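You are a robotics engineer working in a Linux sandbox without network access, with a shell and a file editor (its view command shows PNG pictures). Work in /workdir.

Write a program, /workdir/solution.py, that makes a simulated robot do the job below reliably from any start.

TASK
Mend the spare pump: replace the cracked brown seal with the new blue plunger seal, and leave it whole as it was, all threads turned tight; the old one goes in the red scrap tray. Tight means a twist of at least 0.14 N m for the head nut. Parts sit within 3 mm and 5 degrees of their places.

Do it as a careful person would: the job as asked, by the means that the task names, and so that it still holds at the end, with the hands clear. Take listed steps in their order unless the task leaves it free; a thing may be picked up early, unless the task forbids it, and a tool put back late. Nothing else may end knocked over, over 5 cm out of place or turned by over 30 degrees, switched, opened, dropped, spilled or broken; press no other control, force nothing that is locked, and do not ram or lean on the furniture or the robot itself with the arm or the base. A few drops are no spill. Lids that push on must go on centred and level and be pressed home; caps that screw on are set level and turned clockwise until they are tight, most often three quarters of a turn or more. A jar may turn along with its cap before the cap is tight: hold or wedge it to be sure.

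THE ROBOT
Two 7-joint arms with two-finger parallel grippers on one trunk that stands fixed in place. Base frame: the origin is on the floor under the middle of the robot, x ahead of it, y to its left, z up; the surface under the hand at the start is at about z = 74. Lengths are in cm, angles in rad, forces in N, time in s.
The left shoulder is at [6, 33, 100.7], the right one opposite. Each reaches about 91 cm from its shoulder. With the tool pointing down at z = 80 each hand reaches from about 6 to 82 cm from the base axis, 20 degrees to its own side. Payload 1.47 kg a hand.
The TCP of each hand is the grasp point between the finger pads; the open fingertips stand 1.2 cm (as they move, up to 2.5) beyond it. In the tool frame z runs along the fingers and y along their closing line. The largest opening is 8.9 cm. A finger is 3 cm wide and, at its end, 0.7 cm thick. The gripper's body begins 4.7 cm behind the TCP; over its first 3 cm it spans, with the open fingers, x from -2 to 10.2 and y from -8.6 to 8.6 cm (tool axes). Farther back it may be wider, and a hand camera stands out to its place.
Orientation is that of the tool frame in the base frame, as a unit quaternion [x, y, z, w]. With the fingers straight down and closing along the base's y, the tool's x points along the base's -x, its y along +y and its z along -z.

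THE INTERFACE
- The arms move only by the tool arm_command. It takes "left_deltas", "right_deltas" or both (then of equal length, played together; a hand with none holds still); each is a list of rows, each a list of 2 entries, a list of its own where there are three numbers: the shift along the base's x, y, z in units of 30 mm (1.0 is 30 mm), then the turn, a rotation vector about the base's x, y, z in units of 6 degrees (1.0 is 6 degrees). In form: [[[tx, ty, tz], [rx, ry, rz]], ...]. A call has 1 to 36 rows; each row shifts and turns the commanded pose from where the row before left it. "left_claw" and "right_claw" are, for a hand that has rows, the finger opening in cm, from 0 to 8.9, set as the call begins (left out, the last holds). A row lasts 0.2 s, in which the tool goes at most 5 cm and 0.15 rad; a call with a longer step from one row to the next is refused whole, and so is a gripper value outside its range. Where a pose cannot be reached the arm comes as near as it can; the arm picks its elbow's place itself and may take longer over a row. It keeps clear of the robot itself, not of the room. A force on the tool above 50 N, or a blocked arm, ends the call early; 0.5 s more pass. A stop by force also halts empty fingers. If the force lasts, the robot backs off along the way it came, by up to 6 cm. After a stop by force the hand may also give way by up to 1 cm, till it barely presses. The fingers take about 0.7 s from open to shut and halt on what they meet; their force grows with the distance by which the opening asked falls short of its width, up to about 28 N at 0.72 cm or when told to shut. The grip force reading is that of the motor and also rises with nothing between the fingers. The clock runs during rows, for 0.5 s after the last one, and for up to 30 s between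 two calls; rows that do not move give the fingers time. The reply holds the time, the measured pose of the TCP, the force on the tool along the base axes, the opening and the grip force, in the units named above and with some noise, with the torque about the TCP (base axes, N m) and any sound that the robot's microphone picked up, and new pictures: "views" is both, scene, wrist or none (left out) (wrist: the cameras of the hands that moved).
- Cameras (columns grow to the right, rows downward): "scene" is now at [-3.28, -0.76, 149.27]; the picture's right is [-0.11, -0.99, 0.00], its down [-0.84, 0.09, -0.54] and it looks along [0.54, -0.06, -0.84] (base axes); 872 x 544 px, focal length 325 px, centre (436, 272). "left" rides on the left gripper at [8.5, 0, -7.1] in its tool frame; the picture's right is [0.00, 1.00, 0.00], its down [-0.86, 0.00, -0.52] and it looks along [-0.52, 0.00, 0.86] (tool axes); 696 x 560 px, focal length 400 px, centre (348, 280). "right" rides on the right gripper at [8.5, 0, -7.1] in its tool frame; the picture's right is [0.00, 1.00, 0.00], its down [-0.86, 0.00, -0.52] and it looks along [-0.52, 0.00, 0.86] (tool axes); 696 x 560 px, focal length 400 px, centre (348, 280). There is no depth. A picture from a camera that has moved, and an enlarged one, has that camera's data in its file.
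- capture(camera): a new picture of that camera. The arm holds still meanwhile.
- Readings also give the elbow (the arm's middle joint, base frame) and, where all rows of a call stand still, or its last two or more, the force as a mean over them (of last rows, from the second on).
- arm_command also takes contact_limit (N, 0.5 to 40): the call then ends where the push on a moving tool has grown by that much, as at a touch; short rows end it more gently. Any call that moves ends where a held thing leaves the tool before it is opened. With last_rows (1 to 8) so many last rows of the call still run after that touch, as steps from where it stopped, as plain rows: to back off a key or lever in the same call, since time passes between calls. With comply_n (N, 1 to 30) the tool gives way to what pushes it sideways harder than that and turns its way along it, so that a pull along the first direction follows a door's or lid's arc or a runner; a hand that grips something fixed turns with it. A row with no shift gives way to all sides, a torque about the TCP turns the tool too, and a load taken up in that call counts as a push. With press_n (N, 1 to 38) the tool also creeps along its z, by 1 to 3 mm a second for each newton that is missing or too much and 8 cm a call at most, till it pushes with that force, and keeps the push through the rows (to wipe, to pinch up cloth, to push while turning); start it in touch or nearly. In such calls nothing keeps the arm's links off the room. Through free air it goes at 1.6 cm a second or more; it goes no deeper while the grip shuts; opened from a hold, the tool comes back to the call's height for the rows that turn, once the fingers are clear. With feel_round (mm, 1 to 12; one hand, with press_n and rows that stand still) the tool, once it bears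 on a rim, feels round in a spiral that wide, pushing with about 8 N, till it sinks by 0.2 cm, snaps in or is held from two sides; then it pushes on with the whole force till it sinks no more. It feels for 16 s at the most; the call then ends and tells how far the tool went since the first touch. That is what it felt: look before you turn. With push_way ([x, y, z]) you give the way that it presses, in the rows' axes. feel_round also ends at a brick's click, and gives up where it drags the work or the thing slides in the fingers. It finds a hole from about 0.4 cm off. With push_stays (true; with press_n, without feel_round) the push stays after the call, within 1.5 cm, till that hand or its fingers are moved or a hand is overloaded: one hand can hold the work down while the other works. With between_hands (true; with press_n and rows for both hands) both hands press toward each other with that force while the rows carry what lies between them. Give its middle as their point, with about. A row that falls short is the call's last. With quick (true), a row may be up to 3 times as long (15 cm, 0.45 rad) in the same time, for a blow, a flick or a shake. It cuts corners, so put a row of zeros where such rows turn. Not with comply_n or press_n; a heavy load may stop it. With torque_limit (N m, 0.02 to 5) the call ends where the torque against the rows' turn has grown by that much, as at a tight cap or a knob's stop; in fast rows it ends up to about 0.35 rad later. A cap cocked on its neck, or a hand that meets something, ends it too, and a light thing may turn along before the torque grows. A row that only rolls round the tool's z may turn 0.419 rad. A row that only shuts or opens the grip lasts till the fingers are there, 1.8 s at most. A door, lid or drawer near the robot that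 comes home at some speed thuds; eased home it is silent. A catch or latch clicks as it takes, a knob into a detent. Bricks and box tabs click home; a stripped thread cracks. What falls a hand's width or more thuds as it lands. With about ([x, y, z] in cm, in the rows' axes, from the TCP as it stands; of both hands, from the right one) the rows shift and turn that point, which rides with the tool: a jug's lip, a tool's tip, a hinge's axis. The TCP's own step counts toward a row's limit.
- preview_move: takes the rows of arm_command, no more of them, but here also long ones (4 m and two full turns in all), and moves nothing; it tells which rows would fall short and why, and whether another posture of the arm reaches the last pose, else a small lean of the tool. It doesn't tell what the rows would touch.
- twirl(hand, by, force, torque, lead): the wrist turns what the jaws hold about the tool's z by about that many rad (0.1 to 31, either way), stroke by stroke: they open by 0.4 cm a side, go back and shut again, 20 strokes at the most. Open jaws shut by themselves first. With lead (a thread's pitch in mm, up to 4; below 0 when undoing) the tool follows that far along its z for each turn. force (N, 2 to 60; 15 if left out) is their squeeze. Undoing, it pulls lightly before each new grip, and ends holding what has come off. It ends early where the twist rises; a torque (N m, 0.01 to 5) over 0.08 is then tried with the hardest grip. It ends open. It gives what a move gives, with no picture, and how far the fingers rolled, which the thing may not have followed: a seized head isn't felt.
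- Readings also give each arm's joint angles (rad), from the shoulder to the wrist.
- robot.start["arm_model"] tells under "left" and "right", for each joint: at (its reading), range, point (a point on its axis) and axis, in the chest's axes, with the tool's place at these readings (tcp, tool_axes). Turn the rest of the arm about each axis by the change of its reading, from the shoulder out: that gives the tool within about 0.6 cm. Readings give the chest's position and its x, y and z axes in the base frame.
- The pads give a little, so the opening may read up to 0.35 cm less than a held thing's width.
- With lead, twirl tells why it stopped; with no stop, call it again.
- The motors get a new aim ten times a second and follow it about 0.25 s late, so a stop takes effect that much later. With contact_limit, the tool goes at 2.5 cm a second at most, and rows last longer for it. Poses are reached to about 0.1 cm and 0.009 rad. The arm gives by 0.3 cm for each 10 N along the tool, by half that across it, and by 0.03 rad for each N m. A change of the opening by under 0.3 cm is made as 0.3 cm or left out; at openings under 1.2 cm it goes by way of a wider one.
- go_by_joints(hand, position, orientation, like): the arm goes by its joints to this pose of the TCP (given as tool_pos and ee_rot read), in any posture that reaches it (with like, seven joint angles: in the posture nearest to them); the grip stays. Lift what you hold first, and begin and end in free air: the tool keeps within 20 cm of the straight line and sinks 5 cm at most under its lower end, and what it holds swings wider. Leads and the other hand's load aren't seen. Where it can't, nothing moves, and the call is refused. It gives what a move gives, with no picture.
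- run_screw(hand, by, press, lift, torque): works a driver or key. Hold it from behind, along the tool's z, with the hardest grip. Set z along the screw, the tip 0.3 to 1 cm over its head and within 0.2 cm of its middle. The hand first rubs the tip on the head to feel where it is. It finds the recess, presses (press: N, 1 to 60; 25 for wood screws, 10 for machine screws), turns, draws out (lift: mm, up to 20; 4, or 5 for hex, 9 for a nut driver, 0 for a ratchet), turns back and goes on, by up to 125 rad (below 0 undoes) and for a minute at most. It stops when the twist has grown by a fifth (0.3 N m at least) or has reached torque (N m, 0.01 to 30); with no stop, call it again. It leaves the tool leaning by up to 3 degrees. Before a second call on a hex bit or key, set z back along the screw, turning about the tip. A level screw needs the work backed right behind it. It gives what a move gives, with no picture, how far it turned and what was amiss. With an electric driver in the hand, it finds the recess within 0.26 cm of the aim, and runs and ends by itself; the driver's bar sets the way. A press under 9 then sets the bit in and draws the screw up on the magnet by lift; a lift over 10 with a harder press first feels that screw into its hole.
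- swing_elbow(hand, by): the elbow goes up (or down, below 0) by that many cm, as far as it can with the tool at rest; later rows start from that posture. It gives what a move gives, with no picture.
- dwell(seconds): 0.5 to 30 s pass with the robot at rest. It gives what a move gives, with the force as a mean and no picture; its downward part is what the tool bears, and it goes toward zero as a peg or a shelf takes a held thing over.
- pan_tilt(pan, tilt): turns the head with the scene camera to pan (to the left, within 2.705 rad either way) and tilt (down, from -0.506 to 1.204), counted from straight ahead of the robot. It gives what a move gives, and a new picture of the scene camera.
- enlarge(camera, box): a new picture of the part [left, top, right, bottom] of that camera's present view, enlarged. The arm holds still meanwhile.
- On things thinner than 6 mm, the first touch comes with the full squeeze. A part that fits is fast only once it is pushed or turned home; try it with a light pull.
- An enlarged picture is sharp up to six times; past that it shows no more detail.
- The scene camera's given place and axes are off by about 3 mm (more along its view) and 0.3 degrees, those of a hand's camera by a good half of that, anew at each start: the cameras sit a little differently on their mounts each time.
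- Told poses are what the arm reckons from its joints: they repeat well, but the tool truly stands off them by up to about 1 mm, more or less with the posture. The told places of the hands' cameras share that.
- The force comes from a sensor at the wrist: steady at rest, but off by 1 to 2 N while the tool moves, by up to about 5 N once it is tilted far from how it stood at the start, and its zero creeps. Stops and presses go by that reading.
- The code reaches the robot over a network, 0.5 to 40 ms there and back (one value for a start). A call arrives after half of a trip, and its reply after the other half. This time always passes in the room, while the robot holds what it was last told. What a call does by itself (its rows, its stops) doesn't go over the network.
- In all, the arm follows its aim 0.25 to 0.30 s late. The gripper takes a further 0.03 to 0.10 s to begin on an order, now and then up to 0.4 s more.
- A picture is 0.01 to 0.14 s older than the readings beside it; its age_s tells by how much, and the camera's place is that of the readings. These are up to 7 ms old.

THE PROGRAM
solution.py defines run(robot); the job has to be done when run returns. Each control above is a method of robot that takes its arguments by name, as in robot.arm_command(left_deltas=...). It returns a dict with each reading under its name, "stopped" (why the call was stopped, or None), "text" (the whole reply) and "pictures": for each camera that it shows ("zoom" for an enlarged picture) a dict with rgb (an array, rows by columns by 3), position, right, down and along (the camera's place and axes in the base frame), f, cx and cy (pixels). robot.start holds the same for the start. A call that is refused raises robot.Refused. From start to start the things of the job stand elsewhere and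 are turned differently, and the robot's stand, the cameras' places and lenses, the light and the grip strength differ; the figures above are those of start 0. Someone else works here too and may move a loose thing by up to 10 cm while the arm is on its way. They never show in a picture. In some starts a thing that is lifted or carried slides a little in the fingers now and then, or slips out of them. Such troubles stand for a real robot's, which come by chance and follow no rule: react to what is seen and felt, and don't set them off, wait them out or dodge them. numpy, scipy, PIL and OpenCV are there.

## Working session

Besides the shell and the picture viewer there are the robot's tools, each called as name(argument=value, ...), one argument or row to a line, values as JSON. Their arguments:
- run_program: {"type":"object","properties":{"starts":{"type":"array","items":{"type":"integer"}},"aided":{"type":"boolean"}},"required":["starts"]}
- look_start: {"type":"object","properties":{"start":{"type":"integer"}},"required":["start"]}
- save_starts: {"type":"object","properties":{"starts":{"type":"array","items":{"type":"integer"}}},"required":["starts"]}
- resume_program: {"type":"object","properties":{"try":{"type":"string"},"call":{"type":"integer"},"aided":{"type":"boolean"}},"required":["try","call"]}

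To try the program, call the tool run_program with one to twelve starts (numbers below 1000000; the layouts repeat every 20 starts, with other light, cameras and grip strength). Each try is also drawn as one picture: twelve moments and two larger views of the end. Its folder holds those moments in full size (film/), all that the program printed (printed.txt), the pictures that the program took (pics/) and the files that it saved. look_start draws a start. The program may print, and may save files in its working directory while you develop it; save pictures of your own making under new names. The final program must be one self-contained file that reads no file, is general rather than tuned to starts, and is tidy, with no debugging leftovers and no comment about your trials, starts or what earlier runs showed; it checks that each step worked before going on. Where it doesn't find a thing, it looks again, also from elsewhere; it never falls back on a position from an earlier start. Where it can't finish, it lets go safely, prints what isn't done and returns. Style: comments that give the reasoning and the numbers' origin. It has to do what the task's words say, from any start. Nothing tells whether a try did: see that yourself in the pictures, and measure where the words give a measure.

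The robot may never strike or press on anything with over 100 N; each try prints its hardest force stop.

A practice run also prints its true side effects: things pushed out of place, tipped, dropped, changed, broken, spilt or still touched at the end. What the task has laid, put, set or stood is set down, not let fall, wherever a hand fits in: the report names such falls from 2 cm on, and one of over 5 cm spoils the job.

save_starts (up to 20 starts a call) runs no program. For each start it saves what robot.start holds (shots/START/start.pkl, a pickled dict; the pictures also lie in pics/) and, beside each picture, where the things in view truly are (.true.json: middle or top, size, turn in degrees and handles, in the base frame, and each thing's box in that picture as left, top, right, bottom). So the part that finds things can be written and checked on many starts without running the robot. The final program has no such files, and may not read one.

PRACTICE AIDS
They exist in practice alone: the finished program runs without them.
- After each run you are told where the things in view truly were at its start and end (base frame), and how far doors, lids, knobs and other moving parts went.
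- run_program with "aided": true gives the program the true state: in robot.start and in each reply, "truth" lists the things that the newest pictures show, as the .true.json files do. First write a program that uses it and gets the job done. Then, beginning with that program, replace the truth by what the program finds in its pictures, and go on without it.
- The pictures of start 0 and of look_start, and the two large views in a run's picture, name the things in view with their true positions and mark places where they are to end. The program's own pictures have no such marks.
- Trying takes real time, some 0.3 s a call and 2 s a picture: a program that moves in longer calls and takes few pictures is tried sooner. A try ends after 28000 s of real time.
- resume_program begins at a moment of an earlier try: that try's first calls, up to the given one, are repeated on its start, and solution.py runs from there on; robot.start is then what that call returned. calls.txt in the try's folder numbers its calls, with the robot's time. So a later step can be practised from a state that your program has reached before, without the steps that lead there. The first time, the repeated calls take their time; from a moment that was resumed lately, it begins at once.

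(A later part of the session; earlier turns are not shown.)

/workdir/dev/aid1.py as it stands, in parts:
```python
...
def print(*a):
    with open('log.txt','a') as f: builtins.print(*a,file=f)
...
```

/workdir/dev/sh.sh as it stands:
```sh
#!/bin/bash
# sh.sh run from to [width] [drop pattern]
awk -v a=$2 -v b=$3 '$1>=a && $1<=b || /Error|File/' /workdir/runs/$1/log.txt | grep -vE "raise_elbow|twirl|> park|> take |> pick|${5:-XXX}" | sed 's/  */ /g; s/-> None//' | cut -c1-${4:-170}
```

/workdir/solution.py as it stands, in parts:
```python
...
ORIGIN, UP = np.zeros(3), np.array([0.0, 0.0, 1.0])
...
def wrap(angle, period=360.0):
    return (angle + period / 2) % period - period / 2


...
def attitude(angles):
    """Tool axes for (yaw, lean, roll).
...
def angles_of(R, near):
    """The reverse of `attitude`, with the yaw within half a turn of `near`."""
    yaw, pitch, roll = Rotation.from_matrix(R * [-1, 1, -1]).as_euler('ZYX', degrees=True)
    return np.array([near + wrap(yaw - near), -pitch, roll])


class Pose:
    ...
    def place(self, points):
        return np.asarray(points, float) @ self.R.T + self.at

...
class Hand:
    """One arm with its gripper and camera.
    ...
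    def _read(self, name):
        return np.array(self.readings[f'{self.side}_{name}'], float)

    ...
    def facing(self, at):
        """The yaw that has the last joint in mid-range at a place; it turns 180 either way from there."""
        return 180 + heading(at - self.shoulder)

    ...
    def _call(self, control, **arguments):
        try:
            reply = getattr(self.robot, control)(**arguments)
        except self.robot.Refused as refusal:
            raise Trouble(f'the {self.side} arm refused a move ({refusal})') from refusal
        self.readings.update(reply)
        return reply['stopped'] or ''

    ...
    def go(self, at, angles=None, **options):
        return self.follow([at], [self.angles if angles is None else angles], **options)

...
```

run_program(
  starts=[500,507,512,515,518,519,521,529],
)

```text
start 500: the program ran to its end; ended at 920 s after 450 calls; force stops 0; side effects: pump seal worn on the floor; pump seal worn was dropped, not set down; picture: runs/065_start500/film.png
truly, at the start (base frame, cm): blue plunger seal middle [39.6, 17.8, 74.5], turned -154.0 degrees; seal case middle [56.5, 15.0, 83.4], turned -90.0 degrees; brass pump head middle [56.5, 15.0, 86.2], turned -90.0 degrees; head nut middle [56.5, 20.6, 87.8], turned -90.0 degrees; head nut middle [56.5, 9.4, 87.8], turned -90.0 degrees; red scrap tray top [39.8, -14.2, 74.4], turned -171.0 degrees; tee socket wrench middle [57.0, -18.0, 79.5], turned -90.0 degrees; red scrap tray middle [39.8, -14.2, 75.3], turned -171.0 degrees
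truly, at the end (base frame, cm): blue plunger seal middle [56.5, 17.1, 82.3], turned -90.0 degrees; blue plunger seal middle [39.6, 17.8, 74.5], turned -154.0 degrees; seal case middle [56.4, 32.9, 75.6], turned -30.0 degrees; brass pump head middle [56.4, 32.9, 78.4], turned -30.0 degrees; head nut middle [47.6, 29.9, 74.8], turned -64.0 degrees; head nut middle [44.6, 8.9, 74.8], turned -72.0 degrees; red scrap tray top [39.8, -14.2, 74.4], turned -171.0 degrees
Stopped, as the brown seal is nowhere to be seen. Not done: scrapping the brown seal, fitting the blue seal, putting the head back, running the first nut down, running the second nut down, tightening the first nut, tightening the second nut, putting the wrench back.

start 507: the program ran to its end; ended at 1932 s after 959 calls; force stops 0; side effects: none; picture: runs/065_start507/film.png
truly, at the start (base frame, cm): blue plunger seal middle [35.7, -8.6, 74.5], turned -90.0 degrees; seal case middle [46.5, 10.0, 83.4], turned -90.0 degrees; brass pump head middle [46.5, 10.0, 86.2], turned -90.0 degrees; head nut middle [46.5, 15.6, 87.8], turned -90.0 degrees; head nut middle [46.5, 4.4, 87.8], turned -90.0 degrees; red scrap tray top [31.8, -21.3, 74.4], turned -129.0 degrees; tee socket wrench middle [47.0, -23.0, 79.5], turned -90.0 degrees; pump leaflet middle [71.8, 18.8, 87.3], turned -99.0 degrees; red scrap tray middle [31.8, -21.3, 75.3], turned -129.0 degrees
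truly, at the end (base frame, cm): blue plunger seal middle [35.7, -8.6, 74.5], turned -90.0 degrees; seal case middle [46.5, 10.0, 83.4], turned -90.0 degrees; brass pump head middle [46.5, 10.0, 86.2], turned -90.0 degrees; head nut middle [37.6, 24.8, 74.8], turned -74.0 degrees; head nut middle [41.2, 8.9, 75.4], turned -22.0 degrees; red scrap tray top [31.8, -21.3, 74.4], turned -129.0 degrees; tee socket wrench middle [47.0, -23.0, 79.5], turned -90.0 degrees; red scrap tray middle [31.8, -21.3, 75.3], turned -129.0 degrees
Stopped, as a head nut is nowhere to be seen. Not done: undoing the second nut, lifting the head off, finding the brown seal, scrapping the brown seal, fitting the blue seal, putting the head back, running the first nut down, running the second nut down, tightening the first nut, tightening the second nut, putting the wrench back.

start 512: the program ran to its end; ended at 1269 s after 524 calls; force stops 0; side effects: none; picture: runs/065_start512/film.png
truly, at the start (base frame, cm): blue plunger seal middle [37.0, -6.0, 74.5], turned 177.0 degrees; seal case middle [56.5, 0.0, 83.4], turned -90.0 degrees; brass pump head middle [56.5, 0.0, 86.2], turned -90.0 degrees; head nut middle [56.5, 5.6, 87.8], turned -90.0 degrees; head nut middle [56.5, -5.6, 87.8], turned -90.0 degrees; red scrap tray top [38.8, -23.3, 74.4], turned -177.0 degrees; red scrap tray middle [38.8, -23.3, 75.3], turned -177.0 degrees; tee socket wrench middle [57.0, -33.0, 79.5], turned -90.0 degrees
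truly, at the end (base frame, cm): seal case middle [56.5, 0.0, 83.4], turned -90.0 degrees; brass pump head middle [56.5, 0.0, 86.2], turned -90.0 degrees; head nut middle [56.5, 5.6, 87.8], turned -111.0 degrees; head nut middle [56.5, -5.6, 87.8], turned -174.0 degrees; cracked brown seal middle [38.8, -23.2, 74.9], turned -90.0 degrees; red scrap tray top [38.8, -23.3, 74.4], turned -177.0 degrees; red scrap tray middle [38.8, -23.3, 75.3], turned -177.0 degrees; tee socket wrench middle [57.0, -33.0, 79.5], turned -90.0 degrees
The pump is mended.

start 515: the program ran to its end; ended at 1377 s after 605 calls; force stops 0; side effects: none; picture: runs/065_start515/film.png
truly, at the start (base frame, cm): blue plunger seal middle [37.7, 15.5, 74.5], turned -90.0 degrees; seal case middle [51.5, 15.0, 83.4], turned -90.0 degrees; brass pump head middle [51.5, 15.0, 86.2], turned -90.0 degrees; head nut middle [51.5, 20.6, 87.8], turned -90.0 degrees; head nut middle [51.5, 9.4, 87.8], turned -90.0 degrees; red scrap tray top [33.0, -7.8, 74.4], turned -134.0 degrees; red scrap tray middle [33.0, -7.8, 75.3], turned -134.0 degrees; tee socket wrench middle [52.0, -18.0, 79.5], turned -90.0 degrees
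truly, at the end (base frame, cm): seal case middle [51.5, 15.1, 83.4], turned -90.0 degrees; brass pump head middle [51.5, 15.1, 86.2], turned -90.0 degrees; head nut middle [51.5, 20.6, 87.8], turned -47.0 degrees; head nut middle [51.5, 9.4, 87.8], turned 10.0 degrees; cracked brown seal middle [33.2, -7.6, 74.9], turned -89.0 degrees; red scrap tray top [33.0, -7.8, 74.4], turned -134.0 degrees
The pump is mended.

start 518: the program ran to its end; ended at 1406 s after 616 calls; force stops 0; side effects: none; picture: runs/065_start518/film.png
truly, at the start (base frame, cm): blue plunger seal middle [42.4, -21.0, 74.5], turned -146.0 degrees; seal case middle [56.5, 10.0, 83.4], turned -90.0 degrees; brass pump head middle [56.5, 10.0, 86.2], turned -90.0 degrees; head nut middle [56.5, 15.6, 87.8], turned -90.0 degrees; head nut middle [56.5, 4.4, 87.8], turned -90.0 degrees; red scrap tray top [34.7, -2.9, 74.4], turned -83.0 degrees; tee socket wrench middle [57.0, -23.0, 79.5], turned -90.0 degrees; red scrap tray middle [34.7, -2.9, 75.3], turned -83.0 degrees
truly, at the end (base frame, cm): seal case middle [56.5, 10.0, 83.4], turned -90.0 degrees; brass pump head middle [56.6, 10.0, 86.2], turned -90.0 degrees; head nut middle [56.5, 15.6, 87.8], turned -103.0 degrees; head nut middle [56.5, 4.4, 87.8], turned -102.0 degrees; cracked brown seal middle [34.8, -2.9, 74.9], turned -63.0 degrees; red scrap tray top [34.7, -3.0, 74.4], turned -83.0 degrees
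Stopped, as the right hand cannot get there. Not done: tightening the first nut, tightening the second nut, putting the wrench back.

start 519: the program ran to its end; ended at 1522 s after 687 calls; force stops 0; side effects: none; picture: runs/065_start519/film.png
truly, at the start (base frame, cm): blue plunger seal middle [35.6, -4.0, 74.5], turned -109.0 degrees; seal case middle [46.5, 15.0, 83.4], turned -90.0 degrees; brass pump head middle [46.5, 15.0, 86.2], turned -90.0 degrees; head nut middle [46.5, 20.6, 87.8], turned -90.0 degrees; head nut middle [46.5, 9.4, 87.8], turned -90.0 degrees; red scrap tray top [31.2, -16.6, 74.4], turned 12.0 degrees; tee socket wrench middle [47.0, -18.0, 79.5], turned -90.0 degrees; red scrap tray middle [31.2, -16.6, 75.3], turned 12.0 degrees
truly, at the end (base frame, cm): seal case middle [46.5, 15.0, 83.4], turned -90.0 degrees; brass pump head middle [46.5, 15.0, 86.2], turned -90.0 degrees; head nut middle [46.5, 20.6, 87.8], turned -111.0 degrees; head nut middle [46.5, 9.4, 87.8], turned -112.0 degrees; cracked brown seal middle [31.2, -16.6, 74.9], turned -41.0 degrees; red scrap tray top [31.2, -16.6, 74.4], turned 12.0 degrees; tee socket wrench middle [47.0, -18.0, 79.5], turned 90.0 degrees
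The pump is mended.

start 521: the program ran to its end; ended at 1554 s after 738 calls; force stops 0; side effects: none; picture: runs/065_start521/film.png
truly, at the start (base frame, cm): blue plunger seal middle [50.5, -11.0, 74.5], turned 66.0 degrees; seal case middle [61.5, 0.0, 83.4], turned -90.0 degrees; brass pump head middle [61.5, 0.0, 86.2], turned -90.0 degrees; head nut middle [61.5, 5.6, 87.8], turned -90.0 degrees; head nut middle [61.5, -5.6, 87.8], turned -90.0 degrees; red scrap tray top [46.0, -36.0, 74.4], turned -90.0 degrees; red scrap tray middle [46.0, -36.0, 75.3], turned -90.0 degrees
truly, at the end (base frame, cm): seal case middle [61.5, 0.0, 83.4], turned -90.0 degrees; brass pump head middle [61.5, 0.0, 86.2], turned -90.0 degrees; head nut middle [61.5, 5.6, 87.8], turned -112.0 degrees; head nut middle [61.5, -5.6, 87.8], turned -53.0 degrees; cracked brown seal middle [46.1, -35.9, 74.9], turned -111.0 degrees; red scrap tray top [46.0, -36.0, 74.4], turned -90.0 degrees; red scrap tray middle [46.0, -36.0, 75.3], turned -90.0 degrees
The pump is mended.

start 529: the program ran to its end; ended at 1037 s after 541 calls; force stops 0; side effects: pump seal worn on the floor; pump seal worn was dropped, not set down; picture: runs/065_start529/film.png
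truly, at the start (base frame, cm): blue plunger seal middle [43.7, -8.1, 74.5], turned -177.0 degrees; seal case middle [61.5, 10.0, 83.4], turned -90.0 degrees; brass pump head middle [61.5, 10.0, 86.2], turned -90.0 degrees; head nut middle [61.5, 15.6, 87.8], turned -90.0 degrees; head nut middle [61.5, 4.4, 87.8], turned -90.0 degrees; red scrap tray top [45.6, -19.3, 74.4], turned -146.0 degrees; red scrap tray middle [45.6, -19.3, 75.3], turned -146.0 degrees; tee socket wrench middle [62.0, -23.0, 79.5], turned -90.0 degrees
truly, at the end (base frame, cm): blue plunger seal middle [61.5, 12.1, 82.3], turned -90.0 degrees; blue plunger seal middle [43.7, -8.1, 74.5], turned -177.0 degrees; seal case middle [61.6, 31.0, 75.6], turned -90.0 degrees; brass pump head middle [61.6, 31.0, 78.4], turned -90.0 degrees; head nut middle [52.5, 28.0, 74.8], turned 13.0 degrees; head nut middle [49.6, 3.9, 74.8], turned -74.0 degrees; red scrap tray top [45.6, -19.3, 74.4], turned -146.0 degrees
Stopped, as the brown seal is nowhere to be seen. Not done: scrapping the brown seal, fitting the blue seal, putting the head back, running the first nut down, running the second nut down, tightening the first nut, tightening the second nut, putting the wrench back.
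```

```bash
cd /workdir && grep -E 'DROP|slipped' runs/065_start*/log.txt | grep -v regroup | sed 's/  */ /g; s/runs.065_start//; s/.log.txt//' | cut -c1-120; for s in 500 529; do echo == $s; t=$(grep 'DROP brown' runs/065_start$s/log.txt | awk '{print $1}'); dev/sh.sh 065_start$s $((t-16)) $((t+30)) 140; done
```

```text
500: 406 @@ DROP nut pump-local [ 5.85 -11.94 3.64]
500: 499 @@ DROP brown pump-local [ 9.57 -4.54 11.49]
507: 208 @@ DROP nut pump-local [-11.34 -5.33 7.37]
507: 437 @@ DROP nut pump-local [ 5.73 -6.96 12.27]
512: 215 @@ DROP nut pump-local [-14.98 -9. 1.8 ]
512: 527 @@ DROP blue pump-local [ 4.23 -10.81 5.09]
512: 703 @@ DROP nut pump-local [ 2.64 -8.06 10.97]
512: 733 @@ DROP nut pump-local [ 2.8 -9.99 3.2 ]
515: 398 @@ DROP nut pump-local [ 6.71 -4.83 14.3 ]
515: 573 @@ DROP blue pump-local [ 2.05 -0.02 15.36]
515: 705 @@ DROP nut pump-local [ 6.9 -4.73 14.52]
515: 746 @@ DROP nut pump-local [ 6.85 -5.46 9.94]
518: 211 @@ DROP nut pump-local [-8.77 -2.98 15.32]
518: 466 @@ DROP nut pump-local [ 0.1 -14.64 3.13]
518: 561 @@ DROP brown pump-local [ 9.09 -13.8 6.49]
518: 653 @@ DROP blue pump-local [ 9.15 -3.42 12.85]
518: 775 @@ DROP nut pump-local [ 1.8 -10.16 7.49]
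518: 1187 @@ DROP wrench pump-local [ 12.19 -12.99 4.33]
519: 456 @@ DROP brown pump-local [ 23.7 -11.14 6.52]
519: 548 @@ DROP blue pump-local [ 2.11 -0.03 15.31]
519: 675 @@ DROP nut pump-local [ 6.17 -14.97 3.13]
519: 1147 @@ DROP wrench pump-local [32.9 0.09 4.26]
521: 475 @@ DROP brown pump-local [ 25.97 -11.34 6.56]
521: 546 @@ DROP blue pump-local [ 6.1 -5.04 13.75]
521: 669 @@ DROP nut pump-local [ 4.96 -3.71 15.65]
521: 728 @@ DROP nut pump-local [ 2.22 -6.44 12.65]
521: 912 @@ DROP nut pump-local [ 2.73 -14.88 3.23]
521: 1334 @@ DROP wrench pump-local [ 6.52 -3.73 15.06]
529: 213 @@ DROP nut pump-local [-10.16 -4.37 11.91]
529: 445 @@ DROP nut pump-local [ 5.71 -5.33 14.26]
529: 581 @@ DROP brown pump-local [10.61 -4.94 11.46]
== 500
 484 seal_on v15 brown 2.10 -> P[56.54 12.84 81.8 ] y-92.0 t0.0 m0.49 
 484 == step 6 call 125
 484 > scrap_old_seal
 489 seal_on v16 brown 2.10 -> P[56.56 12.82 81.8 ] y-86.7 t0.0 m0.46 
 493 . L to [56.56 12.82 84.55] is [56.52 12.81 84.53] [60.1 0. -0. ] F [-0.2 0.4 0.2] tw 0.01 
 494 shut_on L brown [56.56 12.82 82.35] 2.15  hold P[-0.02 0. 2.77] y-33.2 t0.1 m0.46 open 2.16
 496 . L to [56.55 12.82 87.45] is [56.5 12.84 87.41] [60. 0. -0.] F [-0.3 0.3 0.4] tw 0.01 
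 499 @@ DROP brown pump-local [ 9.57 -4.54 11.49]
 500 SOUND ['heard: thud']
 501 SOUND ['heard: thud, thud']
 502 SOUND ['heard: thud']
 502 !! scrap_old_seal Dropped('the brown seal was let go')
 502 > regroup the brown seal was let go
 502 > scrap_old_seal
 502 > hunt brown
 508 see v17 brown 60 -> False P[52.04 5.3 74.8 ] y-86.7 t0.0 m0.00
 514 see v19 brown 60 -> False P[52.04 5.3 74.8 ] y-86.7 t0.0 m0.00
 514 see v18 brown 60 -> False P[52.04 5.3 74.8 ] y-86.7 t0.0 m0.00
 521 see v20 brown 60 -> False P[52.04 5.3 74.8 ] y-86.7 t0.0 m0.00
== 529
 565 seal_on v20 brown 2.10 -> P[61.38 7.86 81.8 ] y-94.0 t0.0 m0.61 
 565 == step 6 call 180
 565 > scrap_old_seal
 570 seal_on v21 brown 2.10 -> P[61.37 7.89 81.8 ] y-89.7 t0.0 m0.61 
 575 . L to [61.37 7.89 84.55] is [61.42 7.91 84.59] [59.8 0.1 -0. ] F [-0.1 -0.6 0.1] tw 0.01 
 576 shut_on L brown [61.37 7.89 82.35] 2.15  hold P[0.05 0. 2.78] y-30.5 t0.1 m0.61 open 2.11
 578 . L to [61.38 7.89 87.46] is [61.39 7.88 87.5 ] [59.8 0.1 -0. ] F [-0.3 -0.5 -0.3] tw -0.01 
 581 @@ DROP brown pump-local [10.61 -4.94 11.46]
 582 SOUND ['heard: thud']
 584 !! scrap_old_seal Dropped('the brown seal was let go')
 584 > regroup the brown seal was let go
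 584 > scrap_old_seal
 584 > hunt brown
 590 see v22 brown 60 -> True P[48.74 7.72 75.08] y43.3 t90.0 m0.92
 590 > confirm brown
 595 see v23 brown -> True P[48.61 7.67 75.08] y56.6 t90.0 m0.88
 595 best_grip brown (L R) -> (L ([48.92 8.13 75.08] 2.15 236.50 0 -0.70 1.80 0) [49.3 8.71 76.85] [236.5 0. 0. ]) 
 603 see v24 brown -> True P[48.67 7.93 75.08] y55.9 t90.0 m0.86
 603 best_grip brown (L R) -> (L ([48.98 8.38 75.08] 2.15 235.11 0 -0.70 1.80 0) [49.38 8.95 76.85] [235.11 0. 0. ]) 
 608 . L to [49.38 8.95 76.85] is [49.35 9.04 76.72] [235.1 0.1 -0. ] F [ 0.1 -0.6 0.3] tw 0.00 
 609 shut_on L brown [48.98 8.38 75.08] 2.15  hold P[-1.3 0. 1.66] y27.5 t89.8 m0.86 open 1.35
 611 . L to [49.38 8.97 78.22] is [49.37 9.03 78.27] [235.1 0.1 -0. ] F [-0.2 -0.4 0.1] tw -0.01 
 611 > set_down L [46.48 9.99 74. ] [110.38 -65. 0. ]
```

```bash
cd /workdir && t=$(grep '== step 11' runs/065_start518/log.txt | awk '{print $1}'); dev/sh.sh 065_start518 $t 1500 190 | head -70
```

```text
 1160 nut_on 0 -> P[56.54 15.47 87. ] y17.4 t0.0 m0.84 
 1160 == step 11 call 447
 1160 > tighten 1
 1160 > take_wrench R
 1170 find_wrench R -> True P[ 57.03 -23.01 74. ] y90.0 t0.0 m0.90 P[ 57.03 -23.01 74.35] y90.9 t0.2 m0.00
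 1180 . R to [ 57.04 -23.68 84.55] is [ 56.98 -23.64 84.51] [91. 40. -0.] F [-1.7 0.3 -0.2] tw -0.12 
 1181 shut_on R wrench [ 57.06 -23.03 83.78] 1.60  hold P[6.06 0. 8.17] y-180.0 t40.0 m0.00 open 1.61
 1184 . R to [ 57.03 -23.67 88.29] is [ 56.99 -23.66 88.3 ] [91. 40. -0.] F [-1.4 0.3 -0.8] tw -0.11 
 1184 > dock R nut 18.38 60 0 1.60
 1187 @@ DROP wrench pump-local [ 12.19 -12.99 4.33]
 1190 !! dock Dropped('the tee wrench was let go')
 1190 > regroup the tee wrench was let go
 1190 > tighten 1
 1190 > take_wrench R
 1197 find_wrench R -> False P[ 57.04 -23.05 74. ] y89.9 t0.0 m0.96 P[43.47 -2.34 74. ] y82.2 t0.0 m0.00
 1197 > recover_wrench R
 1197 > hunt wrench
 1202 see v54 wrench 60 -> False P[43.47 -2.34 74. ] y82.2 t0.0 m0.00
 1211 see v56 wrench 60 -> True P[43.59 -3.1 75. ] y79.7 t71.1 m0.91
 1211 best_grip wrench (R L) -> (R ([45.3 5.66 78.05] 1.60 -101.08 25 0.70 1.80 0) [45.32 5.77 79.95] [258.92 25. 0. ]) 
 1226 see v57 wrench -> True P[43.31 -3.79 74.57] y80.3 t71.3 m0.83
 1226 see v57 tray -> True P[34.69 -2.97 74. ] y98.3 t0.0 m0.61
 1226 best_grip wrench (R L) -> (R ([44.77 5.02 77.6 ] 1.60 -99.42 25 0.70 1.80 0) [44.79 5.13 79.5 ] [260.58 25. 0. ]) 
 1239 . R to [44.79 5.13 79.5 ] is [44.71 5.14 79.39] [260.6 25.1 -0. ] F [-2.1 0. -0.7] tw 0.14 
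 1240 shut_on R wrench [44.77 5.02 77.6 ] 1.60  hold P[-6.12 0. 8.22] y0.0 t46.1 m0.83 open 1.61
 1242 . R to [44.78 5.13 80.98] is [44.7 5.14 80.97] [260.6 25.1 0. ] F [-1.4 0.1 -1.2] tw 0.11 
 1242 > set_down R [38.53 9.87 74. ] [232.8 -46.11 0. ]
 1252 . R to [37.51 8.53 83.51] is [37.48 8.55 83.53] [232.7 -46.1 -0.1] F [-1.8 0.4 -0.7] tw -0.13 
 1255 > hunt wrench
 1260 see v58 wrench 60 -> True P[38.59 10.05 74. ] y52.6 t0.0 m0.65
 1265 PREVIEW right hand would fall short: row 5, 6 (row 5: the arm is stretched; short by 0.3 cm and 0.035 rad; no clear posture reaches the last pose from here; it does with the tool turne
 1266 PREVIEW right hand would fall short: row 5, 6 (row 5: the arm is stretched; short by 0.3 cm and 0.035 rad; no clear posture reaches the last pose from here; it does with the tool turne
 1266 Q before [ 0.83 0.25 0.1 1.81 -0.03 1.08 0.02]
 1271 unwind  
 1271 Q after [-0.3 -0.87 -0.14 2.33 -0.11 1.67 -2.5 ]
 1271 PREVIEW right hand would fall short: row 21, 22 (row 21: the arm is stretched; short by 0.8 cm and 0.017 rad; no clear posture reaches the last pose from here; it does with the tool tu
 1272 PREVIEW right hand would fall short: row 21, 22 (row 21: the arm is stretched; short by 0.8 cm and 0.017 rad; no clear posture reaches the last pose from here; it does with the tool tu
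 1272 !! take_wrench Stuck('the right hand cannot get there')
 1272 > regroup the right hand cannot get there
 1272 Q before [-0.25 -0.87 -0.17 2.33 -0.13 1.67 -2.46]
 1273 unwind  
 1273 Q after [-0.3 -0.87 -0.14 2.33 -0.11 1.67 -2.5 ]
 1273 Q before [-0.3 -0.87 -0.14 2.33 -0.11 1.67 -2.5 ]
 1274 unwind  
 1274 Q after [-0.26 -0.87 -0.16 2.33 -0.13 1.67 -2.47]
 1274 > tighten 1
 1274 > take_wrench R
 1280 find_wrench R -> False P[ 57.04 -23.03 74. ] y90.0 t0.0 m0.95 P[38.59 10.05 74. ] y52.6 t0.0 m0.65
 1280 > recover_wrench R
 1280 > hunt wrench
 1287 see v60 wrench 60 -> True P[38.6 10.07 74. ] y52.6 t0.0 m0.65
 1291 PREVIEW right hand would fall short: row 5, 6 (row 5: the arm is stretched; short by 0.3 cm and 0.035 rad; no clear posture reaches the last pose from here; it does with the tool turne
 1292 PREVIEW right hand would fall short: row 5, 6 (row 5: the arm is stretched; short by 0.3 cm and 0.035 rad; no clear posture reaches the last pose from here; it does with the tool turne
 1292 Q before [ 0.25 0.34 0.77 1.79 -0.26 1.12 0.18]
 1298 unwind  
 1298 Q after [-0.3 -0.86 -0.14 2.33 -0.11 1.67 -2.5 ]
 1298 PREVIEW right hand would fall short: row 21, 22 (row 21: the arm is stretched; short by 0.8 cm and 0.017 rad; no clear posture reaches the last pose from here; it does with the tool tu
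 1298 PREVIEW right hand would fall short: row 21, 22 (row 21: the arm is stretched; short by 0.8 cm and 0.017 rad; no clear posture reaches the last pose from here; it does with the tool tu
 1298 !! take_wrench Stuck('the right hand cannot get there')
 1298 > regroup the right hand cannot get there
 1298 Q before [-0.3 -0.87 -0.14 2.33 -0.11 1.67 -2.5 ]
 1299 unwind  
 1299 Q after [-0.27 -0.87 -0.16 2.33 -0.12 1.67 -2.48]
 1299 Q before [-0.3 -0.86 -0.14 2.33 -0.11 1.67 -2.5 ]
 1300 unwind  
 1300 Q after [-0.27 -0.87 -0.16 2.33 -0.12 1.67 -2.48]
 1300 > tighten 1
 1300 > take_wrench R
 1307 find_wrench R -> False P[ 57.05 -23.05 74. ] y89.9 t0.0 m0.95 P[38.6 10.07 74. ] y52.6 t0.0 m0.65
 1307 > recover_wrench R
```

```bash
cd /workdir && dev/sh.sh 065_start529 609 660 160 | head -24; echo; dev/sh.sh 065_start507 435 2000 130 | grep -vE "60 -> False|> confirm" | head -40
```

```text
 609 shut_on L brown [48.98 8.38 75.08] 2.15  hold P[-1.3 0. 1.66] y27.5 t89.8 m0.86 open 1.35
 611 . L to [49.38 8.97 78.22] is [49.37 9.03 78.27] [235.1 0.1 -0. ] F [-0.2 -0.4 0.1] tw -0.01 
 611 > set_down L [46.48 9.99 74. ] [110.38 -65. 0. ]
 621 . L to [46.07 11.1 75.73] is [46.2 11.12 76.42] [110.4 -65. -0.1] F [-0.4 -0.8 0.6] tw 0.07 TOUCH
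 624 best_grip brown (L R) -> (L ([46.61 10.01 75.05] 2.15 110.30 0 0 1.80 0.00) [46.61 10.01 76.82] [110.3 0. 0. ]) 
 629 see v25 brown -> True P[46.57 10.3 74. ] y5.0 t0.0 m0.92
 629 best_grip brown (L R) -> (L ([46.57 10.3 74.55] 2.15 110.00 0 0 1.80 0.00) [46.57 10.3 76.75] [110. 0. 0.]) 
 634 . L to [46.57 10.3 76.75] is [46.52 10.29 76.71] [110.1 -0. 0.1] F [-0.2 -0.7 0.2] tw 0.00 
 635 shut_on L brown [46.57 10.3 74.55] 2.15  hold P[ 0.01 -0. 2.71] y-74.6 t0.2 m0.92 open 1.35
 636 . L to [46.56 10.3 78.24] is [46.5 10.26 78.24] [110.2 -0.1 0.1] F [-0.2 -0.5 0.2] tw 0.00 
 638 PREVIEW left hand would fall short: row 7, 8, 9, 10, 11 (row 7: the arm is stretched; short by 1.5 cm and 0.0 rad; another posture of the arm reaches the l
 639 PREVIEW left hand would fall short: row 7, 8, 9, 10, 11 (row 7: the arm is stretched; short by 1.5 cm and 0.0 rad; another posture of the arm reaches the l
 639 Q before [ 0.78 0.72 -0.43 1.58 -2.79 -0.92 2.15]
 642 PREVIEW left hand would fall short: row 2, 3, 4, 5, 6, 7, 8, 9, 10 (row 2: joint 5, 6 at its end (1 is at the shoulder); short by 1.8 cm and 0.087 rad; ano
 642 PREVIEW left hand would fall short: row 2, 3, 4, 5, 6, 7, 8, 9, 10 (row 2: joint 5, 6 at its end (1 is at the shoulder); short by 1.8 cm and 0.087 rad; ano
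 642 !! unwind Stuck('the left hand cannot get there')
 642 > regroup the left hand cannot get there
 642 Q before [ 0.58 0.58 -0.15 0.91 -3.06 -1.65 2.39]
 643 PREVIEW left hand would fall short: row 2, 3, 4, 5, 6, 7, 8, 9, 10 (row 2: joint 5, 6 at its end (1 is at the shoulder); short by 1.8 cm and 0.087 rad; ano
 644 PREVIEW left hand would fall short: row 2, 3, 4, 5, 6, 7, 8, 9, 10 (row 2: joint 5, 6 at its end (1 is at the shoulder); short by 1.8 cm and 0.087 rad; ano
 644 !! unwind Stuck('the left hand cannot get there')
 644 > regroup the left hand cannot get there
 644 Q before [ 0.58 0.58 -0.15 0.91 -3.06 -1.66 2.39]
 645 PREVIEW left hand would fall short: row 2, 3, 4, 5, 6, 7, 8, 9, 10 (row 2: joint 5, 6 at its end (1 is at the shoulder); short by 1.8 cm and 0.087 rad; ano

 435 > set_down L [31.42 3.92 74. ] [241.16 -0.16 0. ]
 437 @@ DROP nut pump-local [ 5.73 -6.96 12.27]
 438 SOUND ['heard: thud']
 440 !! set_down Dropped('a head nut was let go')
 440 > regroup a head nut was let go
 440 > remove_nut 1
 450 nut_on 1  
 450 > hunt nut
 456 see v15 nut 60 -> True P[42.48 15.14 82.46] y-161.8 t90.0 m0.53
 469 see v16 nut -> False P[42.48 15.14 82.46] y-161.8 t90.0 m0.53
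 469 see v15 nut 60 -> True P[39.94 9.33 75.46] y151.7 t90.0 m0.52
 480 see v17 nut -> True P[40.73 8.3 75.46] y-128.1 t90.0 m0.66
 484 see v18 nut -> True P[42.06 8.95 75.46] y-79.9 t90.0 m0.50
 497 see v20 nut 60 -> True P[59.88 0.05 74.66] y105.7 t90.0 m0.66
 507 see v21 nut -> False P[59.88 0.05 74.66] y105.7 t90.0 m0.66
 507 see v20 nut 60 -> True P[40.93 8.6 75.46] y-10.7 t90.0 m0.60
 513 see v22 nut -> True P[41.67 9.18 75.46] y-180.0 t90.0 m0.52
 522 see v23 nut -> True P[40.74 8.24 75.46] y105.8 t90.0 m0.80
 522 see v20 nut 60 -> True P[46.76 3.78 87.66] y100.7 t90.0 m0.60
 532 see v24 nut -> False P[46.76 3.78 87.66] y100.7 t90.0 m0.60
 538 see v25 nut 60 -> True P[47.75 15.4 82.46] y-90.4 t90.0 m0.45
 548 see v26 nut -> False P[47.75 15.4 82.46] y-90.4 t90.0 m0.45
 548 see v25 nut 60 -> True P[46.92 15.47 82.46] y-102.0 t90.0 m0.63
 554 see v27 nut -> False P[46.92 15.47 82.46] y-102.0 t90.0 m0.63
 563 see v28 nut 60 -> True P[46.57 2.77 87.66] y123.9 t90.0 m0.57
 572 see v29 nut -> False P[46.57 2.77 87.66] y123.9 t90.0 m0.57
 572 see v28 nut 60 -> True P[59.62 -0.25 74.66] y29.7 t90.0 m0.47
 578 see v30 nut -> False P[59.62 -0.25 74.66] y29.7 t90.0 m0.47
 594 see v31 nut 60 -> True P[17.58 43.79 74.66] y-122.2 t90.0 m0.50
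 594 PREVIEW left hand would fall short: row 14 (row 14: the arm would meet the robot's body; short by 2.7 cm and 0.122 rad; no cl
 596 PREVIEW left hand would fall short: row 14 (row 14: the arm would meet the robot's body; short by 2.7 cm and 0.122 rad; no cl
 596 Q before [ 0.16 0.01 -0.05 2.1 -0. 1.02 0.01]
 601 unwind  
 601 Q after [-0.3 -0.87 -0.14 2.33 -0.11 1.66 -2.5 ]
 601 PREVIEW left hand would fall short: row 7, 8 (row 7: the arm would meet the robot's body; short by 1.9 cm and 0.017 rad; no c
 602 PREVIEW left hand would fall short: row 7, 8 (row 7: the arm would meet the robot's body; short by 1.9 cm and 0.017 rad; no c
 603 see v32 nut -> False P[17.58 43.79 74.66] y-122.2 t90.0 m0.50
 610 see v33 nut 60 -> True P[ 18.22 -45.21 74.66] y118.6 t90.0 m0.60
 616 see v34 nut -> False P[ 18.22 -45.21 74.66] y118.6 t90.0 m0.60
 629 see v35 nut 60 -> True P[54.45 -7.8 74.66] y136.1 t90.0 m0.72
```

```bash
cd /workdir && dev/sh.sh 065_start529 645 1100 170 | grep -v PREVIEW | grep -v "60 -> False" | awk 'NR>12' | head -50; dev/sh.sh 065_start529 600 660 170 | grep "Q "
```

```text
 657 Q before [ 0.67 0.53 -0.25 1.41 -3.01 -1.21 3.04]
 665 unwind  
 665 Q after [-0.3 -0.87 -0.14 2.33 -0.11 1.67 -2.5 ]
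 674 see v30 brown -> False P[ 44.26 -20.23 75.48] y-107.2 t90.0 m0.62
 674 see v28 brown 60 -> True P[ 47.56 -17.81 75.48] y-138.1 t90.0 m0.58
 674 > confirm brown
 680 see v31 brown -> False P[ 47.56 -17.81 75.48] y-138.1 t90.0 m0.58
 716 !! hunt Trouble('the brown seal is nowhere to be seen')
 716 > regroup the brown seal is nowhere to be seen
 716 > set_down L [43.47 6.99 74. ] [144.18 0.05 0. ]
 725 . L to [43.46 7. 76.11] is [43.46 6.97 76.35] [144.1 -0. 0. ] F [-0.2 -0.4 0.5] tw 0.00 TOUCH
 727 > scrap_old_seal
 727 best_grip brown (L R) -> (L ([43.47 6.96 74.19] 2.15 143.75 0 0 1.80 0.00) [43.47 6.96 76.39] [143.75 0. 0. ]) 
 730 see v40 brown -> False P[43.47 6.96 73.64] y38.7 t0.1 m0.92
 730 > hunt brown
 742 see v42 brown 60 -> True P[ 43.4 -20.19 74.4 ] y-0.0 t0.0 m0.54
 742 > confirm brown
 752 see v44 brown -> False P[ 43.4 -20.19 74.4 ] y-0.0 t0.0 m0.54
 814 !! hunt Trouble('the brown seal is nowhere to be seen')
 814 > regroup the brown seal is nowhere to be seen
 817 > scrap_old_seal
 817 > hunt brown
 883 !! hunt Trouble('the brown seal is nowhere to be seen')
 883 > regroup the brown seal is nowhere to be seen
 886 > scrap_old_seal
 886 > hunt brown
 952 !! hunt Trouble('the brown seal is nowhere to be seen')
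 952 > regroup the brown seal is nowhere to be seen
 955 > scrap_old_seal
 955 > hunt brown
 1006 Q before [ 2.94 -0.56 -2.72 1.4 -0.23 1.23 0.13]
 1012 unwind  
 1012 Q after [-0.3 -0.86 -0.14 2.33 -0.11 1.67 -2.5 ]
 1030 !! hunt Trouble('the brown seal is nowhere to be seen')
 1030 > regroup the brown seal is nowhere to be seen
 1037 END cpu 53
 639 Q before [ 0.78 0.72 -0.43 1.58 -2.79 -0.92 2.15]
 642 Q before [ 0.58 0.58 -0.15 0.91 -3.06 -1.65 2.39]
 644 Q before [ 0.58 0.58 -0.15 0.91 -3.06 -1.66 2.39]
 646 Q before [ 0.58 0.58 -0.15 0.9 -3.06 -1.66 2.39]
 657 Q before [ 0.67 0.53 -0.25 1.41 -3.01 -1.21 3.04]
```

View /workdir/runs/065_start529/film.png

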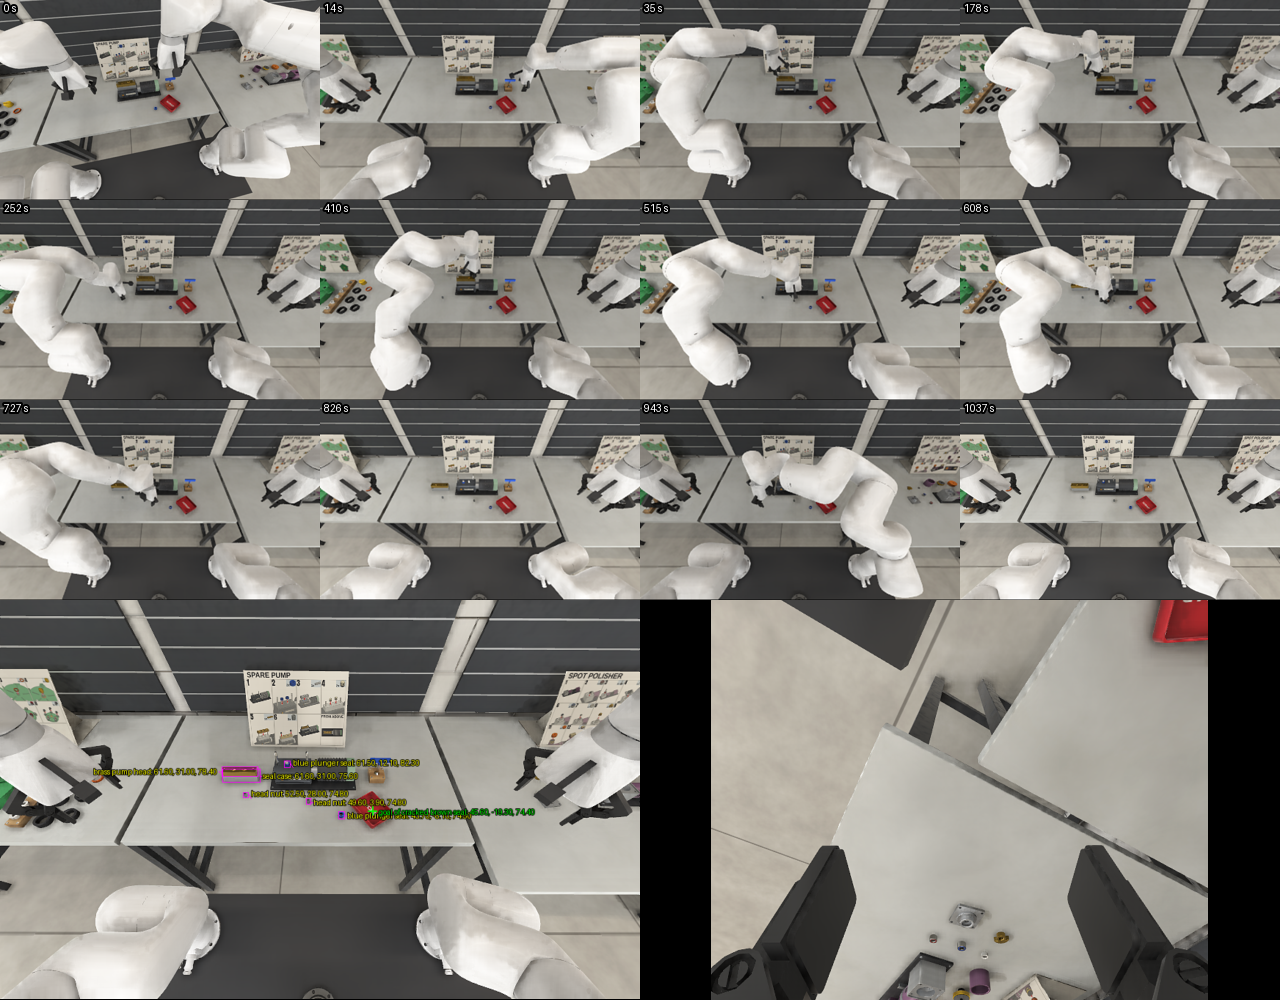

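```bash
cd /workdir && dev/sh.sh 065_start529 644 660 200 | head -22;  awk '$2>635 && $2<648' runs/065_start529/calls.txt | tr '\n' ';'
```

```text
 644 PREVIEW left hand would fall short: row 2, 3, 4, 5, 6, 7, 8, 9, 10 (row 2: joint 5, 6 at its end (1 is at the shoulder); short by 1.8 cm and 0.087 rad; another posture of the arm reaches the last
 644 !! unwind Stuck('the left hand cannot get there')
 644 > regroup the left hand cannot get there
 644 Q before [ 0.58 0.58 -0.15 0.91 -3.06 -1.66 2.39]
 645 PREVIEW left hand would fall short: row 2, 3, 4, 5, 6, 7, 8, 9, 10 (row 2: joint 5, 6 at its end (1 is at the shoulder); short by 1.8 cm and 0.087 rad; another posture of the arm reaches the last
 646 PREVIEW left hand would fall short: row 2, 3, 4, 5, 6, 7, 8, 9, 10 (row 2: joint 5, 6 at its end (1 is at the shoulder); short by 1.8 cm and 0.087 rad; another posture of the arm reaches the last
 646 !! unwind Stuck('the left hand cannot get there')
 646 > regroup the left hand cannot get there
 646 Q before [ 0.58 0.58 -0.15 0.9 -3.06 -1.66 2.39]
 646 PREVIEW left hand would fall short: row 2, 3, 4, 5, 6, 7, 8, 9, 10 (row 2: joint 5, 6 at its end (1 is at the shoulder); short by 1.8 cm and 0.087 rad; another posture of the arm reaches the last
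 646 PREVIEW left hand would fall short: row 2, 3, 4, 5, 6, 7, 8, 9, 10 (row 2: joint 5, 6 at its end (1 is at the shoulder); short by 1.8 cm and 0.087 rad; another posture of the arm reaches the last
 646 !! unwind Stuck('the left hand cannot get there')
 646 > scrap_old_seal
 646 best_grip brown (L R) -> (L ([46.57 10.3 74.55] 2.15 110.00 0 0 1.80 0.00) [46.57 10.3 76.75] [110. 0. 0.]) 
 648 SOUND ['heard: thud, thud, thud, thud']
 649 SOUND ['heard: thud, thud']
 650 see v26 brown -> False P[46.57 10.3 74. ] y5.0 t0.0 m0.92
 650 > hunt brown
 654 see v27 brown 60 -> False P[46.57 10.3 74. ] y5.0 t0.0 m0.92
 655 see v29 brown 60 -> False P[46.57 10.3 74. ] y5.0 t0.0 m0.92
 655 see v28 brown 60 -> True P[ 44.26 -20.23 75.48] y-107.2 t90.0 m0.62
 655 > confirm brown
238 636.3 s arm_command;239 636.5 s preview_move;240 637.6 s arm_command;241 637.6 s preview_move;242 638.8 s swing_elbow;243 638.8 s preview_move;244 641.5 s arm_command;245 641.5 s preview_move;246 642.3 s swing_elbow;247 642.4 s preview_move;248 643.1 s arm_command;249 643.1 s preview_move;250 644.0 s swing_elbow;251 644.0 s preview_move;252 644.8 s arm_command;253 644.8 s preview_move;254 645.6 s swing_elbow;255 645.6 s preview_move;256 645.7 s preview_move;257 646.5 s swing_elbow;258 646.5 s preview_move;259 647.5 s arm_command;
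```

```bash
cd /workdir && grep -h "PREVIEW" runs/065_start529/log.txt | head -3; cat src/p*.py > solution.py; cat >> solution.py <<'E'

def run(robot):
    np.set_printoptions(precision=2, suppress=True)
    h = Hand(robot, 'left'); print(h.aim, h.angles, h._read('joint angles'))
    def gbj(at, angles, like=True):
        at, angles = np.array(at, float), np.array(angles, float)
        k = dict(like=np.radians([(180 - h.facing(at)), 0, 0, 115, 0, 75, angles[0] - h.facing(at)]).tolist()) if like else {}
        try:
            h._call('go_by_joints', hand='left', position=at.tolist(), orientation=Rotation.from_matrix(attitude(angles)).as_quat().tolist(), **k)
            h.aim, h.angles = at, angles; print('OK', at, angles, like, h._read('joint angles')); return True
        except Trouble as e: print('NO', at, angles, like, str(e)[:260]); return False
    if gbj(*h.home): return
    if gbj(h.aim, h.angles): return
    if gbj(h.aim, [h.facing(h.aim), 0, 0]): return
    if gbj(h.shoulder + [52, 0, 12], [180, 0, 0]): return
    gbj(*h.home, like=False)
E
```

```text
  638   PREVIEW left hand would fall short: row 7, 8, 9, 10, 11 (row 7: the arm is stretched; short by 1.5 cm and 0.0 rad; another posture of the arm reaches the last pose)
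  639   PREVIEW left hand would fall short: row 7, 8, 9, 10, 11 (row 7: the arm is stretched; short by 1.5 cm and 0.0 rad; another posture of the arm reaches the last pose)
  642   PREVIEW left hand would fall short: row 2, 3, 4, 5, 6, 7, 8, 9, 10 (row 2: joint 5, 6 at its end (1 is at the shoulder); short by 1.8 cm and 0.087 rad; another posture of the arm reaches the last pose)
```

resume_program(
  try="065_start529",
  call=244,
)

```text
start 529: the program ran to its end; ended at 642 s after 5 calls; force stops 0; side effects: pump seal worn is still touched; picture: runs/066_start529/film.png
truly, at the start (base frame, cm): blue plunger seal middle [43.7, -8.1, 74.5], turned -177.0 degrees; seal case middle [61.5, 10.0, 83.4], turned -90.0 degrees; brass pump head middle [61.5, 10.0, 86.2], turned -90.0 degrees; head nut middle [61.5, 15.6, 87.8], turned -90.0 degrees; head nut middle [61.5, 4.4, 87.8], turned -90.0 degrees; red scrap tray top [45.6, -19.3, 74.4], turned -146.0 degrees; red scrap tray middle [45.6, -19.3, 75.3], turned -146.0 degrees; tee socket wrench middle [62.0, -23.0, 79.5], turned -90.0 degrees
truly, at the end (base frame, cm): blue plunger seal middle [61.5, 12.1, 82.3], turned -90.0 degrees; blue plunger seal middle [43.7, -8.1, 74.5], turned -177.0 degrees; seal case middle [61.6, 31.0, 75.6], turned -90.0 degrees; brass pump head middle [61.6, 31.0, 78.4], turned -90.0 degrees; head nut middle [52.5, 28.0, 74.8], turned 13.0 degrees; head nut middle [49.6, 3.9, 74.8], turned -74.0 degrees; red scrap tray top [45.6, -19.3, 74.4], turned -146.0 degrees; red scrap tray middle [45.6, -19.3, 75.3], turned -146.0 degrees
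[ 46.42  10.39 108.39] [110.36  -0.12  -0.22] [ 0.58  0.58 -0.15  0.91 -3.06 -1.66  2.39]
NO [ 25.  45. 110.] [60.  0.  0.] True the left arm refused a move (it found no way there; nothing moved)
NO [ 46.42  10.39 108.39] [110.36  -0.12  -0.22] True the left arm refused a move (it found no way there; nothing moved)
NO [ 46.42  10.39 108.39] [150.78   0.     0.  ] True the left arm refused a move (it found no way there; nothing moved)
NO [ 58.   33.  112.7] [180.   0.   0.] True the left arm refused a move (it found no way there; nothing moved)
NO [ 25.  45. 110.] [60.  0.  0.] False the left arm refused a move (it found no way there; nothing moved)
```

```bash
cd /workdir && python3 - <<'E'
s=open('solution.py').read()
s=s[:s.index("    if gbj(*h.home): return")]+'''    for k in range(3):
        tool = h.tool
        forearm = tool.at - 24.7 * tool.R[:, 2] - h._read('elbow')
        axis = np.cross(tool.R[:, 2], forearm / norm(forearm))
        R = Rotation.from_rotvec(axis / norm(axis) * np.radians(25)).as_matrix() @ tool.R
        h.go(h.aim, angles_of(R, h.angles[0])); print(h.aim, h.angles, h._read('joint angles'))
        if gbj(*h.home): return
'''
open('solution.py','w').write(s)
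E
```

```text
(no output)
```

resume_program(
  try="065_start529",
  call=244,
)

```text
start 529: the program ran to its end; ended at 648 s after 9 calls; force stops 0; side effects: pump seal worn is still touched; picture: runs/067_start529/film.png
truly, at the start (base frame, cm): blue plunger seal middle [43.7, -8.1, 74.5], turned -177.0 degrees; seal case middle [61.5, 10.0, 83.4], turned -90.0 degrees; brass pump head middle [61.5, 10.0, 86.2], turned -90.0 degrees; head nut middle [61.5, 15.6, 87.8], turned -90.0 degrees; head nut middle [61.5, 4.4, 87.8], turned -90.0 degrees; red scrap tray top [45.6, -19.3, 74.4], turned -146.0 degrees; red scrap tray middle [45.6, -19.3, 75.3], turned -146.0 degrees; tee socket wrench middle [62.0, -23.0, 79.5], turned -90.0 degrees
truly, at the end (base frame, cm): blue plunger seal middle [61.5, 12.1, 82.3], turned -90.0 degrees; blue plunger seal middle [43.7, -8.1, 74.5], turned -177.0 degrees; seal case middle [61.6, 31.0, 75.6], turned -90.0 degrees; head nut middle [52.5, 28.0, 74.8], turned 13.0 degrees; head nut middle [49.6, 3.9, 74.8], turned -74.0 degrees; cracked brown seal middle [48.4, 9.8, 107.7], turned -96.0 degrees; red scrap tray top [45.6, -19.3, 74.4], turned -146.0 degrees; red scrap tray middle [45.6, -19.3, 75.3], turned -146.0 degrees
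[ 46.42  10.39 108.39] [110.36  -0.12  -0.22] [ 0.58  0.58 -0.15  0.91 -3.06 -1.66  2.39]
[ 46.43  10.38 108.38] [107.44 -18.49 -17.46] [ 0.95  0.1  -0.49  1.57 -3.08 -1.04  2.38]
NO [ 25.  45. 110.] [60.  0.  0.] True the left arm refused a move (it found no way there; nothing moved)
[ 46.42  10.38 108.38] [ 97.67 -34.74 -38.68] [ 2.38  0.55 -2.34  2.21 -2.02 -0.73  1.38]
NO [ 25.  45. 110.] [60.  0.  0.] True the left arm refused a move (it found no way there; nothing moved)
[ 46.42  10.36 108.38] [ 92.97 -37.44 -66.  ] [ 2.5   0.95 -2.31  2.71 -1.02 -0.5   0.67]
NO [ 25.  45. 110.] [60.  0.  0.] True the left arm refused a move (it found no way there; nothing moved)
```

```bash
cd /workdir && python3 - <<'E'
s=open('solution.py').read()
s=s[:s.index("    for k in range(3):\n        tool = h.tool")]+'''    tool = h.tool; tip = -24.7 * UP
    wrist = tool.place(tip); forearm = wrist - h._read('elbow')
    axis = np.cross(tool.R[:, 2], forearm / norm(forearm)); q = h._read('joint angles')
    R = Rotation.from_rotvec(axis / norm(axis) * (abs(q[5]) - 0.3)).as_matrix() @ tool.R
    h.go(wrist, angles_of(R, h.angles[0]), tip=tip); print(h.aim, h.angles, h._read('joint angles'))
    if gbj(*h.home): return
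    q = h._read('joint angles')
    like = [*q[:4], wrap(q[4] + np.pi, 2 * np.pi), -q[5], wrap(q[6] + np.pi, 2 * np.pi)]
    h._call('go_by_joints', hand='left', position=h.aim.tolist(), orientation=Rotation.from_matrix(attitude(h.angles)).as_quat().tolist(), like=like)
    print(h._read('joint angles'))
    gbj(*h.home)
'''
open('solution.py','w').write(s)
E
awk '$2>619 && $2<628' runs/065_start529/calls.txt | tr '\n' ';'
```

```text
225 621.4 s arm_command;226 622.3 s arm_command;227 622.3 s preview_move;228 623.9 s arm_command;229 625.2 s arm_command;230 625.2 s preview_move;
```

resume_program(
  try="065_start529",
  call=244,
)

```text
start 529: the program crashed; ended at 645 s after 4 calls; force stops 0; side effects: pump seal worn is still touched; picture: runs/068_start529/film.png
truly, at the start (base frame, cm): blue plunger seal middle [43.7, -8.1, 74.5], turned -177.0 degrees; seal case middle [61.5, 10.0, 83.4], turned -90.0 degrees; brass pump head middle [61.5, 10.0, 86.2], turned -90.0 degrees; head nut middle [61.5, 15.6, 87.8], turned -90.0 degrees; head nut middle [61.5, 4.4, 87.8], turned -90.0 degrees; red scrap tray top [45.6, -19.3, 74.4], turned -146.0 degrees; red scrap tray middle [45.6, -19.3, 75.3], turned -146.0 degrees; tee socket wrench middle [62.0, -23.0, 79.5], turned -90.0 degrees
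truly, at the end (base frame, cm): blue plunger seal middle [61.5, 12.1, 82.3], turned -90.0 degrees; blue plunger seal middle [43.7, -8.1, 74.5], turned -177.0 degrees; seal case middle [61.6, 31.0, 75.6], turned -90.0 degrees; brass pump head middle [61.6, 31.0, 78.4], turned -90.0 degrees; head nut middle [52.5, 28.0, 74.8], turned 13.0 degrees; head nut middle [49.6, 3.9, 74.8], turned -74.0 degrees; cracked brown seal middle [69.5, -1.9, 127.5], turned -112.0 degrees; red scrap tray top [45.6, -19.3, 74.4], turned -146.0 degrees
[ 46.42  10.39 108.39] [110.36  -0.12  -0.22] [ 0.58  0.58 -0.15  0.91 -3.06 -1.66  2.39]
[ 67.66  -0.87 127.9 ] [ 75.25 -46.67 -72.23] [ 0.78  0.39 -0.52  1.04 -2.54 -0.42  2.  ]
NO [ 25.  45. 110.] [60.  0.  0.] True the left arm refused a move (it found no way there; nothing moved)
Traceback (most recent call last):
  File "solution.py", line 762, in _call
    reply = getattr(self.robot, control)(**arguments)
Refused: it found no way there; nothing moved

The above exception was the direct cause of the following exception:

Traceback (most recent call last):
  File "solution.py", line 1807, in run
    h._call('go_by_joints', hand='left', position=h.aim.tolist(), orientation=Rotation.from_matrix(attitude(h.angles)).as_quat().tolist(), like=like)
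    ~~~~~~~^^^^^^^^^^^^^^^^^^^^^^^^^^^^^^^^^^^^^^^^^^^^^^^^^^^^^^^^^^^^^^^^^^^^^^^^^^^^^^^^^^^^^^^^^^^^^^^^^^^^^^^^^^^^^^^^^^^^^^^^^^^^^^^^^^^^^^^^^^
  File "solution.py", line 764, in _call
    raise Trouble(f'the {self.side} arm refused a move ({refusal})') from refusal
<run_path>.Trouble: the left arm refused a move (it found no way there; nothing moved)
```

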